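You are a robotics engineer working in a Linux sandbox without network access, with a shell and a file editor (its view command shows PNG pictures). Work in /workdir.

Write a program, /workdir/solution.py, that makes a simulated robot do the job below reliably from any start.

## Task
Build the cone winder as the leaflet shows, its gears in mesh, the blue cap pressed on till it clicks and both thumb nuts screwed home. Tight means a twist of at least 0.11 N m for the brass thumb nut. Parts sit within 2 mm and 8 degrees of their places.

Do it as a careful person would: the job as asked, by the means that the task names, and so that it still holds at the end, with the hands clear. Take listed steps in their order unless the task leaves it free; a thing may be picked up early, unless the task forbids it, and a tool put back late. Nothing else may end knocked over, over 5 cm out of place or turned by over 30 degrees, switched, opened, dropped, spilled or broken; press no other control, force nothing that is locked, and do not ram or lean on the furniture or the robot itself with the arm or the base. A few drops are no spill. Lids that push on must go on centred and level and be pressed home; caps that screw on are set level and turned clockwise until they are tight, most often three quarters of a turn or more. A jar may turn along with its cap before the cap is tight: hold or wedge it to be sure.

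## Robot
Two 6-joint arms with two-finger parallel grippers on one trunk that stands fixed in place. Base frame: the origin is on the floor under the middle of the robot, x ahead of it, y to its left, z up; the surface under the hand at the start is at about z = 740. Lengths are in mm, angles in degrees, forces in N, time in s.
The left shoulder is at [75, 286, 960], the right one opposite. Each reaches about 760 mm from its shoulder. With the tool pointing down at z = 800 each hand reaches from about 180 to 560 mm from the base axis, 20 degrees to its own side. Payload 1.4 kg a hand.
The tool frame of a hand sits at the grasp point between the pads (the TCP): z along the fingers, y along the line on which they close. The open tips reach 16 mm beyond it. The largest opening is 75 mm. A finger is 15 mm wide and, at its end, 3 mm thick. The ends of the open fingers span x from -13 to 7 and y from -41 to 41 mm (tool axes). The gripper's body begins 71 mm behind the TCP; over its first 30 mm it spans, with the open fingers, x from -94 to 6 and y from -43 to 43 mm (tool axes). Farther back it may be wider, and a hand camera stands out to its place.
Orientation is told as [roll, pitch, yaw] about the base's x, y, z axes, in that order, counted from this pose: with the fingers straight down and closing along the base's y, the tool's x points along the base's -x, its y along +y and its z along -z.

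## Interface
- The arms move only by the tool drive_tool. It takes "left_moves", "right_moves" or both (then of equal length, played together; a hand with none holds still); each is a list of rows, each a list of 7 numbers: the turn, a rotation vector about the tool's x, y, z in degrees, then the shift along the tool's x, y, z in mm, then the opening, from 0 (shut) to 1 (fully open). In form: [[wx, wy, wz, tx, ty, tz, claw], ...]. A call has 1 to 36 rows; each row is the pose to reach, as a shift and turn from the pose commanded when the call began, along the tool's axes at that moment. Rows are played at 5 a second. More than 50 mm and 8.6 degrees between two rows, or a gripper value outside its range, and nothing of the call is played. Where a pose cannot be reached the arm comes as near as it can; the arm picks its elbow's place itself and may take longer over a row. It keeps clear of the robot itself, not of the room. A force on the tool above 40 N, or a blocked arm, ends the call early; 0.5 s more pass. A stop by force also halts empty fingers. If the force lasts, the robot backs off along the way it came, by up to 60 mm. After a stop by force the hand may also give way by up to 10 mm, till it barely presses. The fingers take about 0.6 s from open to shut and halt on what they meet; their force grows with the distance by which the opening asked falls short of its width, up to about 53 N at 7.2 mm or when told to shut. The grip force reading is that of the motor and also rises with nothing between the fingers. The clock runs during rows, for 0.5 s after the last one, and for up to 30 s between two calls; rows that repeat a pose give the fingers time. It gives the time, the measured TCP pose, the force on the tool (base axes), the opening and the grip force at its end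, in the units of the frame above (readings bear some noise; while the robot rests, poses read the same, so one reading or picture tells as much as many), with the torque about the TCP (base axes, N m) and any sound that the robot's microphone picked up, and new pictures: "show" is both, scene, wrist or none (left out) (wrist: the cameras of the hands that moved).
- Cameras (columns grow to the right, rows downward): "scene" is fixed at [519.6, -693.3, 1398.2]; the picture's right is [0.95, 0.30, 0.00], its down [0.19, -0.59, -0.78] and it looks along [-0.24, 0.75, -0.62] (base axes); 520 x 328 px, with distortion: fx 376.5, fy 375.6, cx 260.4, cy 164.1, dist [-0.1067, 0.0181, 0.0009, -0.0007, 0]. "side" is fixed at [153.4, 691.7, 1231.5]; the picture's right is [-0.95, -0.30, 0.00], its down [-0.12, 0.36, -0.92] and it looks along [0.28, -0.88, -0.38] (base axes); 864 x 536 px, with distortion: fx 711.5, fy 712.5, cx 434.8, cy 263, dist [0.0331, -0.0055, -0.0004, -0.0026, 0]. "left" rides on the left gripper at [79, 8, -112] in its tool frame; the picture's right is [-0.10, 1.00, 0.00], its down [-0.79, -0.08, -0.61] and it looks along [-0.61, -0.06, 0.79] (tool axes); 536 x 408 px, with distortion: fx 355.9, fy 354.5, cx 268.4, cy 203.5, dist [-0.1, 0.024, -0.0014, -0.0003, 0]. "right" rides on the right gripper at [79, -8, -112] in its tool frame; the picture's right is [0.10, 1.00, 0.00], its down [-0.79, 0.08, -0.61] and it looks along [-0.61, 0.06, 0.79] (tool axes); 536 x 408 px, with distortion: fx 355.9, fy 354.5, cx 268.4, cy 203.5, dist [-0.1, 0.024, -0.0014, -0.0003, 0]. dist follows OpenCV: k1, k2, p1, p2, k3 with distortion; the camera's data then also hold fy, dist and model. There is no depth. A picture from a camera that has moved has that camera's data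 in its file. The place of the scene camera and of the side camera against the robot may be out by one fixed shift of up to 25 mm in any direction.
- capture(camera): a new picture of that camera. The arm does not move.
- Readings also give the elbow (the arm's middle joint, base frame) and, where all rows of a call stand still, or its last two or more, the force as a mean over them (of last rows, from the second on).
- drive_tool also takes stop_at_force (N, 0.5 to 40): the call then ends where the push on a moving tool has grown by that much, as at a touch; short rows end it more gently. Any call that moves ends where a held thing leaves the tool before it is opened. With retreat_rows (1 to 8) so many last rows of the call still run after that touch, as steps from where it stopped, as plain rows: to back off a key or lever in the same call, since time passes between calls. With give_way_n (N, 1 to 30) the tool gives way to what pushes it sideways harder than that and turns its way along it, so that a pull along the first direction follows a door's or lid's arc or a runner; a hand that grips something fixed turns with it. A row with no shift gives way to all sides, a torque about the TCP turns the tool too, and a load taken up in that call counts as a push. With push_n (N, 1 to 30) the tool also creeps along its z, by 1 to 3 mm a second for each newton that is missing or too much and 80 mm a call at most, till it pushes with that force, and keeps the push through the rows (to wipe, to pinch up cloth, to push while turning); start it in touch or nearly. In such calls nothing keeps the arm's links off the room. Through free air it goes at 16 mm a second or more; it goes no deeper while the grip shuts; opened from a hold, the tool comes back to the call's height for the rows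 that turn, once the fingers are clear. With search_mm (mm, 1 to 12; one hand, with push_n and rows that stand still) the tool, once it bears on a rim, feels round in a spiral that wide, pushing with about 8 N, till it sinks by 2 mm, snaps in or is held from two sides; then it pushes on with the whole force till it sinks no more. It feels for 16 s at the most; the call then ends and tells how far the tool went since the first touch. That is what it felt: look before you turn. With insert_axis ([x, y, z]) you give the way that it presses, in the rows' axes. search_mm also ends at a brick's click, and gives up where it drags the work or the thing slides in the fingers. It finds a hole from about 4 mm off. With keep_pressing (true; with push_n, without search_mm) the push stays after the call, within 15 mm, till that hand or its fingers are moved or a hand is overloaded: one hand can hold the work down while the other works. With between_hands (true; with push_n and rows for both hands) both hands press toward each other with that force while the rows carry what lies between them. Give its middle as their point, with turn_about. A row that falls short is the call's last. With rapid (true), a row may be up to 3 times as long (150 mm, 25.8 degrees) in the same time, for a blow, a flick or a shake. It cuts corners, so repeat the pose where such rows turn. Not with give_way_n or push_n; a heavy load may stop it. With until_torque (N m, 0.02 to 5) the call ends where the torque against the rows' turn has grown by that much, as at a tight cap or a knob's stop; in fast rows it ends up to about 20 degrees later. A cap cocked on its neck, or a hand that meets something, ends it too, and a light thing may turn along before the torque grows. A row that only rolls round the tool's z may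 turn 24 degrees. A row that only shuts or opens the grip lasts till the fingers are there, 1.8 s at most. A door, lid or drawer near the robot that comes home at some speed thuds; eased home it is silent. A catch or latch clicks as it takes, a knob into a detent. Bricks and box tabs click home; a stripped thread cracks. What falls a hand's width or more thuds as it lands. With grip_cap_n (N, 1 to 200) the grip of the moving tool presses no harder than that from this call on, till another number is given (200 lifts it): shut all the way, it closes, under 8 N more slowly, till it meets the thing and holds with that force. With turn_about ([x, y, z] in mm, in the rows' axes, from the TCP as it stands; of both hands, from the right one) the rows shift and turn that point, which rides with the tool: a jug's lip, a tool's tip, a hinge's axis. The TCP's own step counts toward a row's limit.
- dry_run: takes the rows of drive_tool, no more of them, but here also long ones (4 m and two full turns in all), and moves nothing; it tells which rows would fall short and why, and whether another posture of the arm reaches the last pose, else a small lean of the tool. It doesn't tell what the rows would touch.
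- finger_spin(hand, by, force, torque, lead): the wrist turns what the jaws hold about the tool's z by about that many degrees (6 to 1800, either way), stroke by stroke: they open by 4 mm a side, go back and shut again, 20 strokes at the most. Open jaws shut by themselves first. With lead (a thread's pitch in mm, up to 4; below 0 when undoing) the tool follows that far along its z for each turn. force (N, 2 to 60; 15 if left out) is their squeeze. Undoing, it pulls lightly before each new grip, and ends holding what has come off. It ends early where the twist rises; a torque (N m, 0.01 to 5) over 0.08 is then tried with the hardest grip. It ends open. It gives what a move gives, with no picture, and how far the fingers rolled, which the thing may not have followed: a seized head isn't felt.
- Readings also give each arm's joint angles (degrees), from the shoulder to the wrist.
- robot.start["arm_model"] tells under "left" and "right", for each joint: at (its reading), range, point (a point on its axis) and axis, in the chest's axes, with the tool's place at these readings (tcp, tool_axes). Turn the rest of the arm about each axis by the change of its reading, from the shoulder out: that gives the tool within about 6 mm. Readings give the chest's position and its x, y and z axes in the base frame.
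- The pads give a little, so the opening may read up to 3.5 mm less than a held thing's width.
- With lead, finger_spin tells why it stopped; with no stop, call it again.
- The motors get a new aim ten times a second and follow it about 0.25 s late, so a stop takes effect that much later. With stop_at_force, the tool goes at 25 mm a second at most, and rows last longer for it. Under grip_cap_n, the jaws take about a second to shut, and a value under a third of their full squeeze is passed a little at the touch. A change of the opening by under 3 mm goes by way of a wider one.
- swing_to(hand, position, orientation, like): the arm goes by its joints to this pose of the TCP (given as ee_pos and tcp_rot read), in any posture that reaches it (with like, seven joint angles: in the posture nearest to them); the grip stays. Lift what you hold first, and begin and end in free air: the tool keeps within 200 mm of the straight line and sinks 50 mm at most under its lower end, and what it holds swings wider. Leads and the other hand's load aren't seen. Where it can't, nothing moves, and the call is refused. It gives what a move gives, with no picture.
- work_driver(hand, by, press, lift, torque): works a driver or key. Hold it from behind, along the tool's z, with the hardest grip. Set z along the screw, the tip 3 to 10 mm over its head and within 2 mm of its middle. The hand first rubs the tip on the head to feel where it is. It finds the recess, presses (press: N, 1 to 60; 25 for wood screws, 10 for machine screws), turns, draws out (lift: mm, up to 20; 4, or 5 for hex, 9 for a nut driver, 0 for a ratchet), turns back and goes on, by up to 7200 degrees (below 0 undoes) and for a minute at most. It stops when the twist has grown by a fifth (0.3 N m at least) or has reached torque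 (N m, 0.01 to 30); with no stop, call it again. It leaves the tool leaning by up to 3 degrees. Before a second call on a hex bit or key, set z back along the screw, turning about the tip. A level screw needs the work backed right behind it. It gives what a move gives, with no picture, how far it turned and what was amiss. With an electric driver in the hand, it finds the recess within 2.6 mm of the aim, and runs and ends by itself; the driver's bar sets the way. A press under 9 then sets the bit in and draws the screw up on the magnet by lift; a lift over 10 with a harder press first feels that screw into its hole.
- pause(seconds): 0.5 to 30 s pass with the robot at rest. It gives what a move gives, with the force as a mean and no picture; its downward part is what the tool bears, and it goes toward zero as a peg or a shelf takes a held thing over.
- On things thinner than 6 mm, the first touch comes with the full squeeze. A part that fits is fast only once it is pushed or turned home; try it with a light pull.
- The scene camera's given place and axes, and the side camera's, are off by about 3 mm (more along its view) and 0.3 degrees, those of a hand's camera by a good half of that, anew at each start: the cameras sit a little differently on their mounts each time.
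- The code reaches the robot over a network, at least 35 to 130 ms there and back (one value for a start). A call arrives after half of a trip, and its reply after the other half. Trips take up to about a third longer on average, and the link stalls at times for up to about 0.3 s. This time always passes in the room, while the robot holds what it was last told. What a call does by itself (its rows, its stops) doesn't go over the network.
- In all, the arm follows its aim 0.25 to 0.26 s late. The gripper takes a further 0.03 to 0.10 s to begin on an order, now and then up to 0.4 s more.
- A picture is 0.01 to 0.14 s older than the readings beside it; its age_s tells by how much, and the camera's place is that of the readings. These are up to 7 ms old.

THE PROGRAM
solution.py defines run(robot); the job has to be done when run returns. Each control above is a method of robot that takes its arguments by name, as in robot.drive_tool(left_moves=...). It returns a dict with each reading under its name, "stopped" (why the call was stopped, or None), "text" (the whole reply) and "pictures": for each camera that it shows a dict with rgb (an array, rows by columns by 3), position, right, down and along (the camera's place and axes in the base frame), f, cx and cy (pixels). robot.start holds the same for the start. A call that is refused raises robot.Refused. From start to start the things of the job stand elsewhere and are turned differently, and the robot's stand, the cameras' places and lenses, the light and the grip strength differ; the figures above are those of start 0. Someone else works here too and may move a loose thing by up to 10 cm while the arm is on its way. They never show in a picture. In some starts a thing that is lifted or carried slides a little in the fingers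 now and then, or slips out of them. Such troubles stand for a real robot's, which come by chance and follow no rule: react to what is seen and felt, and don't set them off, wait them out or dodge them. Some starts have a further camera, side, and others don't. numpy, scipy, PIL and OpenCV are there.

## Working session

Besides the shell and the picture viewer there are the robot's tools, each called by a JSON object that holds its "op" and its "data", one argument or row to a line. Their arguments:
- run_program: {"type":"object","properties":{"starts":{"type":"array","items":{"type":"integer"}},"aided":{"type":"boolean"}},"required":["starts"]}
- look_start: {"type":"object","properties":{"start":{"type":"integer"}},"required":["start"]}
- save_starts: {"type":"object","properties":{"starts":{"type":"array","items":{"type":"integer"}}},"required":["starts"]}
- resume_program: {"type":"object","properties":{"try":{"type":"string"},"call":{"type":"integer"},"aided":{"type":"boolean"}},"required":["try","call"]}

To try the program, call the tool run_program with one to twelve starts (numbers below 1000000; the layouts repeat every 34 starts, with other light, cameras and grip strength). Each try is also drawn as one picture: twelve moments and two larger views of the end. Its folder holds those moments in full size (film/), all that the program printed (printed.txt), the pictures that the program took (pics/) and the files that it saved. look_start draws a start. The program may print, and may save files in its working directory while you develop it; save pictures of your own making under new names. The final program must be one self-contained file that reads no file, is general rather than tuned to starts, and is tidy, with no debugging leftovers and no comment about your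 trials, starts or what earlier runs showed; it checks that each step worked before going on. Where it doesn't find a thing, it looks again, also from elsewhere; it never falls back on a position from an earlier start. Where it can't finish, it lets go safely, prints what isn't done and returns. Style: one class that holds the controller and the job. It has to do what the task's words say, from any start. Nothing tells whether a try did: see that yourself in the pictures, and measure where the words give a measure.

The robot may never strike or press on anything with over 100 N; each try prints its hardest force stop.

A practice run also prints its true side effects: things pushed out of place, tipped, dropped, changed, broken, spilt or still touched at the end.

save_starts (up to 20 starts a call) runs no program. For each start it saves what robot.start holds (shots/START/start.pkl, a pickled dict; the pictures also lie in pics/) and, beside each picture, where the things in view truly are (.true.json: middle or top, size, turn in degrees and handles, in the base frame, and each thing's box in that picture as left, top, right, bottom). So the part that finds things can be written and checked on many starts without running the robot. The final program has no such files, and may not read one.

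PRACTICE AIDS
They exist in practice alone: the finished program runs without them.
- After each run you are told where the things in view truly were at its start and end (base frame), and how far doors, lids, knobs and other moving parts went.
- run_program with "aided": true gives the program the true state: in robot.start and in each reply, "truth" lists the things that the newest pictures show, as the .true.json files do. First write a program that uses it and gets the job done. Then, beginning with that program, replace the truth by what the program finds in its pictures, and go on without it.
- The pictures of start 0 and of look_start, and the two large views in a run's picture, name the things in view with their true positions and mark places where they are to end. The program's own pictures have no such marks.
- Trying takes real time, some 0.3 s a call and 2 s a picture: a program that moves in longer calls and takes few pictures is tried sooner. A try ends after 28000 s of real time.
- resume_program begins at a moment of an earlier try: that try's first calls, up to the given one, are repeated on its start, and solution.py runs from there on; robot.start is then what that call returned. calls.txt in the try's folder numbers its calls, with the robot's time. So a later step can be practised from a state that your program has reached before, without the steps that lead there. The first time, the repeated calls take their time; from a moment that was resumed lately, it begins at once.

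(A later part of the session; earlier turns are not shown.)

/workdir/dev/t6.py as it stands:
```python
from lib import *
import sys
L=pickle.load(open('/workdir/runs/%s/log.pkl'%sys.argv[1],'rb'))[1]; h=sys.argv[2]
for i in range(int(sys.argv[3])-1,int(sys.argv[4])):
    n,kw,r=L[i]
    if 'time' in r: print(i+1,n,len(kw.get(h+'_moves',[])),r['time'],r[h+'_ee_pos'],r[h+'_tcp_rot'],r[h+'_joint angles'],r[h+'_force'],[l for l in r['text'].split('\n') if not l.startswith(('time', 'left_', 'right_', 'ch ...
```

```bash
cd /workdir/runs && sed -n '/STEP crank/,/STEP blue/p' 032_start80/log.txt | grep -v "lowered" | cut -c1-170 | head -64; sed -n '/STEP crank/,/STEP blue/p' 032_start78/log.txt | grep -v "  look" | cut -c1-170 | head -48
```

```text
[90 157/362] STEP crank
[93 160/367]   look 21 l [482.7  46.8 882.9] h-29.8 t20.3 base True 0.83 140 [ 1.3 -0.4  0.6 -0.  -0.1 -0. ] sd [0.1 0.1 0.2]
[93 160/367] square 0.67 2.99 T515,26,779 y-81 t0 f756
[93 160/369] plan crank left 15.00 -54.00 -54.78 1.71
[95 165/377]   look 22 l [293.5 117.8 834.6] h-53.3 t15.0 base True 0.72 25 [ 0.5 -4.   2.7 -0.2 -0.2 -0.1] sd [0.7 0.5 0.6]
[95 165/378] located crank 0.50 [-0.1  1.8  0.4 -0.   0.2  0.8] T290,82,766 y-86 t0 f740
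[95 165/378] located thumb nut 0.55 [ 2.9 -1.3 -1.4  0.   0.   0. ] T417,64,747 y-94 t0 f740;399,-6,747 y-99 t0 f740
[95 165/378] located thumb nut 0.47 [-2.2  1.1  0.1 -0.  -0.  -0. ] T417,64,747 y-94 t0 f740;399,-6,747 y-99 t0 f740
[100 171/389]   look 23 l [293.  115.7 771.2] h-54.1 t15.1 base False 0.63 13 [-0.1  0.  -0.4  0.   0.   0. ] sd [1.  0.6 0.6]
[100 171/390] at grip 0.43 [-0.7  2.4  1.4  0.3 -0.2  0.1]
[103 173/396]   look 24 l [291.4 116.7 791.3] h-53.7 t15.1 base True 0.67 22 [-0.2 -0.3 -0.  -0.   0.  -0. ] sd [0.9 0.6 0.6]
[103 173/396] held 16.50 0.38 32.76 [ 1.6 -0.9  1.5 -0.6 -0.3  1.1] T289,81,787 y-84 t0 f761
[105 177/409]   look 25 l [521.2  83.7 859.5] h-56.9 t14.9 base True 0.80 111 [-1.5 -0.1 -0.7  0.   0.1 -0.1] sd [0.1 0.2 0.3]
[105 177/409] held 16.50 0.41 35.38 [-0.4 -0.5  0.  -0.2  0.1 -0.6] T516,48,856 y-88 t1 f829
[108 180/417]   look 26 l [521.   84.3 838.2] h-56.4 t14.2 base True 0.81 108 [-0.6 -0.4 -0.  -0.1  0.1 -0. ] sd [0.1 0.2 0.2]
[108 180/417] held 16.50 0.48 40.66 [-0.2 -0.9  0.4 -0.7 -0.2 -0.6] T516,49,834 y-87 t1 f807
[111 184/427]   hole 0 0 [1.1 0. ] [ 1.4 -0.7] -1.75
[116 190/443]   hole 1 0 [-1.2  0.2] [-1.7 -0.5] 0.14
[118 192/448]   look 27 l [515.6  87.  834.1] h-55.9 t13.1 base True 0.79 103 [-0.4 -0.4 -0.  -0.  -0.  -0. ] sd [0.1 0.2 0.2]
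[118 192/448] held 16.40 0.53 44.38 [ 0.1 -0.3 -0.2  0.   0.4  0.1] T511,52,830 y-87 t2 f802
[121 196/458]   hole 2 0 [-0.8  2.6] [-0.9 -0.3] 0.12
[126 202/475]   hole 3 5 [-0.9  0.6] [-0.6 -1.3] 0.06
[128 203/480]   look 28 l [511.4  85.6 836.3] h-51.1 t13.3 base True 0.84 113 [ 0.   0.2  0.1 -0.   0.  -0. ] sd [0.1 0.2 0.2]
[128 203/480] held 16.30 0.56 48.64 [ 0.3 -0.1 -0.9  0.5  0.2  0.2] T510,51,832 y-82 t2 f804
[132 209/492]   hole 4 -5 [0.2 1.9] [ 2.7 -2.1] -0.61
[137 215/507]   hole 5 0 [ 0.4 -0.3] [-0.6 -2.2] 0.29
[139 216/512]   look 29 l [517.2  84.9 834.3] h-56.2 t13.8 base True 0.82 107 [-0.3 -0.5  0.1 -0.   0.  -0. ] sd [0.1 0.2 0.2]
[139 216/512] held 16.30 0.54 46.14 [-0.1 -0.2 -0.1 -0.1  0.1 -0.1] T513,50,830 y-87 t1 f803
[142 221/522]   hole 6 0 [1.6 1.9] [3.  0.2] -0.58
[148 228/539]   hole 7 -5 [-1.6  0.4] [-1.4 -0.7] 0.97
[150 229/545]   look 30 l [521.1  86.4 838.4] h-61.1 t14.5 base True 0.83 105 [-0.3 -0.8  0.1 -0.   0.  -0. ] sd [0.1 0.2 0.2]
[150 229/545] held 16.30 0.51 42.27 [ 0.3 -0.1 -0.5  0.3  0.   0.2] T514,51,835 y-92 t1 f808
[154 235/559]   hole 8 5 [1.1 1.4] [ 0.3 -1.7] 1.26
[155 237/565]   rubbed [-0.7 -1.5] 2.06
[161 244/581]   hole 9 0 [-0.2 -0.3] [-0.5 -1. ] 1.62
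[162 247/586]   rubbed [-1.5 -1.1] 2.37
[164 248/592]   look 31 l [519.9  84.2 842.3] h-56.2 t15.1 base True 0.80 107 [-0.3  0.5 -0.5  0.   0.   0. ] sd [0.1 0.2 0.2]
[164 248/592] held 16.30 0.49 41.21 [ 0.2  0.  -0.4  0.2  0.   0.1] T515,49,839 y-87 t1 f812
[169 254/605]   hole 10 0 [ 0.9 -0.6] [-0.2 -1.3] 1.88
[170 257/614]   rubbed [-1.6 -1.7] 2.23
[174 262/628]   hole 11 0 [-5.2  3.4] [-1.  -0.2] 1.88
[175 264/635]   rubbed [-1.8 -1.3] 2.45
[177 266/640]   look 32 l [514.2  88.2 837.1] h-56.4 t14.9 base True 0.80 103 [ 0.2  0.2 -0.  -0.   0.   0. ] sd [0.1 0.2 0.2]
[177 266/640] held 16.30 0.53 43.86 [-0.1 -0.2  0.2 -0.2  0.1 -0.1] T510,53,834 y-87 t0 f807
[181 271/655]   hole 12 0 [ 1.2 -0.7] [ 3.4 -3.2] 0.10
[186 277/670]   hole 13 0 [-0.8  4.4] [0.7 3.1] 0.31
[188 278/675]   look 33 l [519.   89.9 834.6] h-56.2 t14.8 base True 0.80 104 [-0.1  0.  -0.1  0.  -0.  -0. ] sd [0.1 0.2 0.2]
[188 278/675] held 16.30 0.54 44.58 [ 0.1 -0.1  0.1 -0.1  0.   0.1] T515,55,831 y-87 t0 f804
[193 285/694]   hole 14 -5 [-0.8  0.9] [-0.8 -1.1] 1.43
[194 287/702]   rubbed [-1.7 -1.6] 1.66
[199 294/720]   hole 15 0 [-0.9 -1.4] [-0.5 -2. ] 1.65
[200 296/729]   rubbed [-1.6 -1.8] 2.40
[202 297/735]   look 34 l [518.3  83.9 838.3] h-56.6 t15.0 base True 0.81 108 [-0.3 -0.3 -0.1 -0.   0.  -0. ] sd [0.1 0.2 0.2]
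[202 297/735] held 16.30 0.49 40.38 [ 0.1  0.1 -0.2  0.1  0.1  0.2] T514,49,835 y-87 t1 f808
[202 297/735] TROUBLE the crank didn't find its place
[202 297/737] set down [522.2 129.  740.5] 14.93 0.79 -56.56 3.17
[204 301/747]   look 35 l [519.8 181.1 798.5] h-56.5 t15.3 base True 0.76 47 [ 0.2  0.7 -1.2  0.1 -0.   0. ] sd [0.1 0.4 0.3]
[204 301/747] held 16.30 0.50 38.42 [ 0.4 -1.1  1.2 -1.2 -0.5  0. ] T515,146,795 y-87 t1 f768
[207 306/756] plan crank left 20.00 0.00 -0.17 0.47
[209 310/762]   look 36 l [517.7 182.5 835.3] h0.3 t19.9 base True 0.83 31 [-0.9  0.4 -1.   0.1  0.1 -0. ] sd [0.5 0.3 0.5]
[209 310/763] located crank 0.59 [ 2.   2.  -1.4  0.4 -0.5  0.4] T515,149,766 y-87 t0 f740
[213 315/771]   look 37 l [517.6 182.9 770.4] h0.0 t19.7 base False 0.43 13 [ 0.4  0.2  0.5 -0.  -0.   0. ] sd [0.7 0.4 0.4]
[213 315/771] at grip 0.61 [ 1.7 -1.2  0.2 -0.2 -0.3 -0. ]
[216 318/777]   look 38 l [517.5 182.6 787.1] h-0.0 t19.5 base True 0.68 23 [-0.3  0.  -0.4  0.   0.  -0. ] sd [0.6 0.4 0.5]
[104 193/487] STEP crank
[107 196/494] square 0.62 -167.62 T565,26,779 y-84 t0 f756
[107 196/495] plan crank left 30.00 -12.00 2.19 1.17
[109 200/505] located crank 0.55 [-2.5 -4.6 -0.4 -0.   0.1 -0.2] T455,149,766 y-92 t0 f740
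[109 200/505] located thumb nut 0.60 [ 1.1  0.  -0.2  0.   0.   0. ] T387,86,747 y-102 t0 f740;451,48,747 y-63 t0 f740
[113 205/514] at grip 0.59 [ 0.1 -1.1 -0.9  0.1  0.1 -0. ]
[116 207/521] held 16.90 0.54 123.15 [-0.2 -0.2 -0.2  0.   0.3 -0.3] T454,150,783 y-92 t0 f757
[118 210/529] held 16.90 0.58 132.11 [-0.  -0.1 -0.1 -0.1  0.4  0.1] T558,49,859 y-78 t1 f832
[120 213/536]   lowered to 66.90 [-1.1 -0.3  0.8 -0.2  0.2 -0.1] [0.2, 0.2, 0.0] 16.90
[121 213/538] held 16.90 0.53 122.69 [-0.1 -0.   0.1 -0.  -0.1 -0. ] T558,50,835 y-77 t1 f808
[124 217/549]   hole 0 0 [-0.2 -0.4] [ 0.1 -0.8] 2.17
[125 219/558]   rubbed [ 0.2 -1.1] 2.60
[126 220/561]   lowered to 68.90 [-0.4  0.8 -6.4  0.5  0.4  0. ] [-1.2, 0.6, -1.1] 16.90
[130 225/572]   hole 1 0 [-1.3  1.4] [0.7 0.1] 2.24
[131 228/579]   rubbed [ 0.7 -0.2] 2.63
[132 229/581]   lowered to 68.90 [-0.6  1.  -1.5  0.4  0.5 -0.1] [6.3, -1.9, -0.7] 16.90
[133 229/583] held 16.90 0.55 126.06 [ 0.  -0.1  0.1 -0.2  0.1 -0. ] T558,52,837 y-77 t1 f810
[136 233/593]   hole 2 0 [0.4 1.1] [-0.   0.2] 3.28
[137 235/601]   rubbed [-0.5 -0.7] 4.57
[138 237/605]   lowered to 49.00 [ 0.5 -0.4  8.8 -0.  -0.3 -0.4] [0.6, -0.3, 7.4] 16.90
[139 238/610]   lowered to 43.00 [ 0.6 -0.4 14.6 -0.1 -0.3 -0.3] [-0.4, 0.3, 6.8] 16.90
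[140 240/616]   lowered to 36.00 [ 0.7 -0.4 21.1 -0.1 -0.3 -0.3] [-1.8, 0.3, 10.5] 16.90
[140 240/616] TROUBLE the crank didn't go onto its square
[140 240/619] set down [572.3 131.1 740.3] 30.92 0.29 2.72 3.14
[142 245/634] held 16.90 0.60 136.94 [-0.3 -0.1  0.3 -0.2 -0.2 -0.1] T558,147,795 y-78 t1 f768
[143 247/640]   lowered to -4.69 [ 1.4 -1.4  4.6 -0.2 -0.4 -0.1] [1.9, 0.1, 1.0] 16.90
[145 250/647] plan crank left 25.00 -42.00 -41.69 2.05
[148 254/656] located crank 0.49 [ 2.4 -2.3 -1.9  0.5  0.1  0.1] T562,145,766 y-78 t0 f740
[152 259/664] at grip 0.55 [-0.9  0.2  1.8 -0.1 -0.1  0.1]
[156 263/674] held 16.50 0.57 79.14 [-1.1 -1.4  0.6 -1.4 -0.  -1.2] T562,146,785 y-79 t0 f758
[158 265/681] held 16.50 0.52 72.01 [ 0.4 -0.4 -0.7  0.2  0.7  0.2] T558,51,857 y-78 t1 f830
[162 269/690]   lowered to 66.90 [ 2.5 -1.3  5.7 -0.2 -0.9  0. ] [1.6, -0.4, 0.2] 16.50
[163 269/693] held 16.50 0.51 70.48 [ 0.  -0.3 -0.1 -0.2  0.1 -0.2] T561,51,839 y-78 t2 f812
[167 274/704]   hole 0 0 [ 1.4 -0.4] [ 0.3 -2.2] 2.01
[168 276/710]   rubbed [ 0.  -3.4] 3.47
[169 278/714]   lowered to 68.90 [-0.6 -1.  -2.3 -0.3  0.5  0.1] [1.9, -1.5, -2.3] 16.50
[173 282/725]   hole 1 0 [-0.6  1.5] [3.6 0. ] 0.32
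[174 284/728]   lowered to 68.90 [-0.5 -0.5 -5.1  0.3  0.4 -0. ] [0.0, 0.4, -2.1] 16.50
[175 284/730] held 16.50 0.52 71.22 [-0.  -0.2 -0.  -0.1 -0.  -0.1] T558,53,833 y-78 t1 f805
[178 288/739]   hole 2 0 [-1.7  0.5] [ 0.2 -3. ] 1.93
[179 290/745]   rubbed [-0.6 -4.6] 2.88
[180 291/747]   lowered to 68.90 [-1.4 -0.8 -2.6  0.2  0.2  0.1] [-0.5, 1.0, -1.5] 16.50
[183 295/755]   hole 3 5 [-1.1  1.1] [ 1.3 -2.8] 1.09
[184 298/761]   rubbed [ 0.4 -4.6] 2.17
[185 299/764]   lowered to 68.90 [-1.9 -0.5 -2.5  0.2  0.3 -0.1] [2.9, -1.6, -0.9] 16.50
[186 299/765] held 16.50 0.52 70.60 [ 0.4  0.2 -1.6  1.   1.3  0.5] T553,52,835 y-73 t1 f807
[190 304/776]   hole 4 -5 [-0.4  0.8] [ 2.5 -0.5] 1.63
[191 306/781]   rubbed [ 1.3 -1.8] 6.31
```

```bash
cd /workdir/dev && cat sheet.py | head -20; sed -n '/STEP crank/,$p' ../runs/032_start86/log.txt | cut -c1-250 | sed -n '15,34p' | grep -v located; python t6.py 032_start86 left 114 120 | cut -c1-220; python sheet.py 032_start86 29,30
```

```text
import cv2,numpy as np,sys
d=sys.argv[1]; ks=[int(k) for k in sys.argv[2].split(',')]; y0,y1,x0,x1=[int(v) for v in sys.argv[3].split(',')] if len(sys.argv)>3 else (300,816,330,750)
z=float(sys.argv[4]) if len(sys.argv)>4 else 1
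ims=[]
for k in ks:
    im=cv2.resize(cv2.imread('/workdir/runs/%s/v%03d.jpg'%(d,k))[y0:y1,x0:x1],None,fx=z,fy=z,interpolation=cv2.INTER_AREA); cv2.putText(im,str(k),(3,20),0,.7,(0,0,255),2); ims.append(im)
n=max(1,min(len(ims),1750//ims[0].shape[1]))
while len(ims)%n: ims.append(ims[0]*0)
cv2.imwrite('/workdir/view/t.png',np.vstack([np.hstack(ims[i:i+n]) for i in range(0,len(ims),n)]))
[112 203/507]   look 31 l [254.3 137.7 833.3] h-66.3 t4.9 base True 0.74 22 [-1.1 -2.7  0.7 -0.1 -0.  -0.2] sd [0.6 0.4 0.5]
[112 203/509] plan crank left 5.00 -90.00 89.83 82.35
[114 207/516]   look 32 l [251.3  77.5 835.2] h-90.0 t5.1 base True 0.66 55 [ 0.6  0.   0.6  0.  -0.1 -0. ] sd [0.4 0.9 0.6]
[114 207/517] TROUBLE the crank isn't where it was
[116 211/524] plan crank left 5.00 -66.00 -65.77 1.75
[117 216/532]   ROBOT ['left hand out of reach, approached as far as the arm can: row 13 (row 13: joint 6 at its end (1 is at the shou']
[117 216/532] TROUBLE the left hand didn't get where it was sent
[119 218/537] plan crank left 5.00 -66.00 -65.77 1.75
[120 221/540]   ROBOT ['left hand out of reach, approached as far as the arm can: row 2 (row 2: joint 6 at its end (1 is at the should']
[120 221/540] TROUBLE the left hand didn't get where it was sent
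[122 223/546] plan crank left 5.00 -66.00 -65.77 1.75
[123 226/550]   ROBOT ['left hand out of reach, approached as far as the arm can: row 2 (row 2: joint 6 at its end (1 is at the should']
[123 226/550] TROUBLE the left hand didn't get where it was sent
[125 228/556] plan crank left 5.00 -66.00 -65.77 1.75
[126 231/559]   ROBOT ['left hand out of reach, approached as far as the arm can: row 2 (row 2: joint 6 at its end (1 is at the should']
115 drive_tool 1 209.2 [247.5, 79.1, 834.5] [-0.6, -4.9, -91.8] [53.1, 16.7, 0.0, 119.4, 40.5, 86.5, -38.6] [-1.7, 1.0, 0.0] []
116 drive_tool 5 210.7 [247.8, 78.4, 874.6] [-0.7, -5.0, -92.0] [53.0, 12.7, 0.0, 114.3, 49.6, 86.3, -38.8] [1.1, 0.8, -0.8] []
117 drive_tool 36 216.2 [295.0, 57.2, 867.4] [4.7, -1.0, -168.6] [51.0, 11.8, 0.0, 118.0, 46.4, 86.9, -117.4] [1.4, -1.1, 0.2] ['left hand out of reach, approached as far as the arm can: row 13 (row 13: joint 6 at its en
118 drive_tool 1 217.2 [294.9, 57.1, 867.4] [4.7, -0.9, -168.6] [51.1, 11.8, 0.0, 118.0, 46.5, 87.0, -117.4] [-1.6, 0.0, -0.6] []
119 drive_tool 2 218.2 [294.9, 57.0, 867.4] [4.7, -0.9, -168.6] [51.1, 11.8, 0.0, 118.0, 46.5, 87.0, -117.4] [0.3, -0.6, -0.3] []
120 drive_tool 36 221.3 [294.7, 55.5, 867.5] [4.9, -0.8, -169.0] [51.3, 11.8, 0.0, 118.1, 46.1, 87.1, -117.5] [1.6, -0.1, -1.4] ['left hand out of reach, approached as far as the arm can: row 2 (row 2: joint 6 at its end
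```

View /workdir/view/t.png

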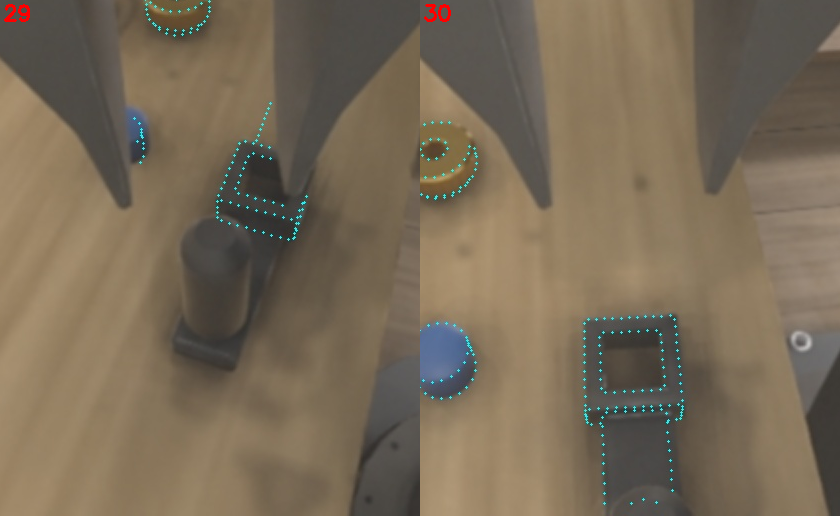

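```bash
cd /workdir/dev; wc -l src/*.py; cat src/d_arms.py
```

```text
   270 src/a_geometry.py
   309 src/b_pictures.py
   209 src/c_models.py
   140 src/d_arms.py
   954 src/e_job.py
  1882 total
# ---------------------------------------------------------------- the arms

JOINTS = [0, 1, 3, 4, 5, 6]
FRICTION = np.array([0.22, 0.65, 0.55, 0.4, 0.3, 0.27])
LINK_MASSES = np.array([0, 1.2, 1.0, 0.45, 0.4, 0.7])
# The errors of an arm, as mean and spread: joint zeros, sag per N m, backlash, the tool's seat,
# the arm's own place, and a last small error that changes with the posture.
ERROR_MEAN = np.r_[np.zeros(6), 0, 0, 0, 0.6, 0.2, 0, -0.2, 0, 0, 0, -0.1, -0.05, np.zeros(15)]
LOCAL_SPREAD = np.r_[[0.5] * 3, [0.12] * 3]
ERROR_SPREAD = np.r_[[2.0] * 6, 0.01, 0.1, 0.15, 0.4, 0.4, 0.01, 0.12, 0.03, 0.05, 0.05, 0.1, 0.1,
                     [0.8] * 3, [0.2] * 3, 20, 20, 1.5, LOCAL_SPREAD]


def read_pose(reply, side):
    roll, pitch, yaw = reply[side + "_tcp_rot"]
    axes = turn([0, 0, yaw]) @ turn([0, pitch, 0]) @ turn([roll, 0, 0]) @ np.diag([-1.0, 1.0, -1.0])
    return frame(reply[side + "_ee_pos"], axes)


def camera_pose(picture):
    return frame(picture["position"], np.c_[picture["right"], picture["down"], picture["along"]])


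def make_arm(start, side):
    model = start["arm_model"][side]
    points, axes = np.array(model["point"])[JOINTS], np.array(model["axis"])[JOINTS]
    axes /= np.linalg.norm(axes, axis=1)[:, None]
    twists = np.zeros((6, 4, 4))
    twists[:, :3, :3] = np.cross(np.eye(3), axes[:, None])
    twists[:, :3, 3] = np.cross(points, axes)
    reading = read_pose(start, side)
    mount = inverse(reading) @ camera_pose(start["pictures"][side])
    return Record(side=side, outward=1 if side == "left" else -1, points=points, axes=axes, twists=twists,
                  chest=frame(start["chest position"], np.transpose(start["chest axes"])),
                  zero=np.array(model["at"])[JOINTS], limits=np.array(model["range"])[JOINTS],
                  flange=frame(model["tcp"], np.transpose(model["tool_axes"])), given_mount=mount, mount=mount,
                  joints=np.array(model["at"])[JOINTS], command=reading, sides=np.zeros(6), sag=np.zeros(6), opening=WIDEST,
                  gap=WIDEST, errors=ERROR_MEAN.copy(), spread=spread_of(*ERROR_SPREAD), last_look=np.zeros(6),
                  calibrated=False, parked=False, held=None)


def forward(arm, joints):
    """The tool's pose for joint angles (or arrays of them), with the joints' places and axes."""
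    motion = np.broadcast_to(arm.chest, np.shape(joints)[:-1] + (4, 4))
    angles = np.radians(joints - arm.zero)[..., None, None]
    points, axes = [], []
    for k, twist in enumerate(arm.twists):
        points.append(motion[..., :3, :3] @ arm.points[k] + motion[..., :3, 3])
        axes.append(motion[..., :3, :3] @ arm.axes[k])
        angle = angles[..., k, :, :]
        motion = motion @ (np.eye(4) + np.sin(angle) * twist + (1 - np.cos(angle)) * (twist @ twist))
    return motion @ arm.flange, np.stack(points, -2), np.stack(axes, -2)


def solve(arm, poses, joints=None):
    """Joint angles that bring the tool to the poses, or as near as it gets."""
    if joints is None:
        place = poses[..., :2, 3] - arm.points[0, :2]
        bearing = np.degrees(np.arctan2(place[..., 1], place[..., 0]))
        roll = wrap(bearing - np.degrees(np.arctan2(-poses[..., 0, 1], poses[..., 1, 1])))
        joints = np.stack(np.broadcast_arrays(bearing, 35.0, 90.0, 35.0, 90.0, roll), -1)
    for _ in range(25):
        tools, points, axes = forward(arm, joints)
        miss = offset(tools, poses) * [1, 1, 1, 4, 4, 4]
        if np.abs(miss).max() < 0.005:
            break
        slope = np.concatenate([np.radians(np.cross(axes, tools[..., None, :3, 3] - points)), 4 * axes], -1)
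        step = np.linalg.solve(slope @ np.swapaxes(slope, -1, -2) + 0.01 * np.eye(6), slope @ miss[..., None])[..., 0]
        joints = joints + step * 20 / np.maximum(np.abs(step).max(-1, keepdims=True), 20)
        joints[..., 2] = np.maximum(joints[..., 2], 18)
    return joints


def weight_torques(arm, joints):
    tools, points, axes = forward(arm, joints)
    middles = points.copy()
    middles[..., 1:3, :] = (points[..., 1:3, :] + points[..., 2:4, :]) / 2
    middles[..., 3:5, :] = points[..., 4:6, :]
    middles[..., 5, :] = (tools @ [-35, 0, -110, 1])[..., :3]
    borne = np.triu(np.ones((6, 6))) * LINK_MASSES
    levers = borne @ middles - borne.sum(1)[:, None] * points
    return (axes * np.cross(levers, [0, 0, -9.81e-3])).sum(-1)


def small_motions(steps):
    poses = np.zeros(steps.shape[:-1] + (4, 4)) + np.eye(4)
    cross = np.cross(np.eye(3), np.radians(steps[..., None, 3:]))
    poses[..., :3, :3] += cross + cross @ cross / 2
    poses[..., :3, 3] = steps[..., :3]
    return poses


def true_tool(arm, joints=None, sides=None, errors=None):
    """Where the tool truly is when the joints read so, after moving toward these sides."""
    joints = arm.joints if joints is None else joints
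    sides = arm.sides if sides is None else sides
    errors = arm.errors if errors is None else errors
    bent = joints + errors[..., :6] + errors[..., 6:12] * weight_torques(arm, joints) + errors[..., 12:18] * sides
    tools = forward(arm, bent)[0] @ small_motions(errors[..., 18:24] + errors[..., 27:33])
    tools[..., :3, 3] += errors[..., 24:27]
    return tools


def aim(arm, poses, sides=0.0, joints=None):
    """The joint readings at which the tool truly has the poses."""
    joints = solve(arm, poses, joints)
    for _ in range(2):
        joints = solve(arm, poses @ inverse(true_tool(arm, joints, sides)) @ forward(arm, joints)[0], joints)
    return joints


def strain(arm, poses):
    """A cost for each pose that grows as the arm nears full stretch, full fold or a joint's end; above 100 out of reach."""
    joints = aim(arm, poses)
    points = forward(arm, joints)[1]
    full = np.linalg.norm(np.diff(arm.points[1:4], axis=0), axis=1).sum()
    stretch = np.linalg.norm(points[..., 3, :] - points[..., 1, :], axis=-1) / full
    room = np.minimum(joints - arm.limits[:, 0], arm.limits[:, 1] - joints).min(-1)
    missed = np.abs(offset(true_tool(arm, joints, 0.0), poses)).max(-1) > 0.5
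    return (np.interp(stretch, (0.9, 0.96, 0.985, 0.99), (0, 1, 5, 200)) + np.interp(room, (3, 5, 15), (200, 3, 0))
            + np.interp(joints[..., 2], (138, 144, 148), (0, 4, 200)) + 200 * missed)


def between(start, end, step_mm=45.0, step_deg=8.0):
    """Evenly spaced poses from after start up to end."""
    step = offset(start, end)
    count = max(1, int(np.ceil(max(np.linalg.norm(step[:3]) / step_mm, np.linalg.norm(step[3:]) / step_deg))))
    return [nudge(start, step * k / count) for k in range(1, count + 1)]


def joint_path(arm, stops, fineness=1):
    """Joint readings that lead through poses, in steps of a row or a part of it."""
    joints = aim(arm, np.array(stops))
    path = [joints[0]]
    for first, last, start, end in zip(joints, joints[1:], stops, stops[1:]):
        count = int(max(np.abs(last - first).max() / 7, np.linalg.norm(offset(start, end)[:3]) / 35)) + 1
        path.extend(np.linspace(first, last, fineness * count + 1)[1:])
```

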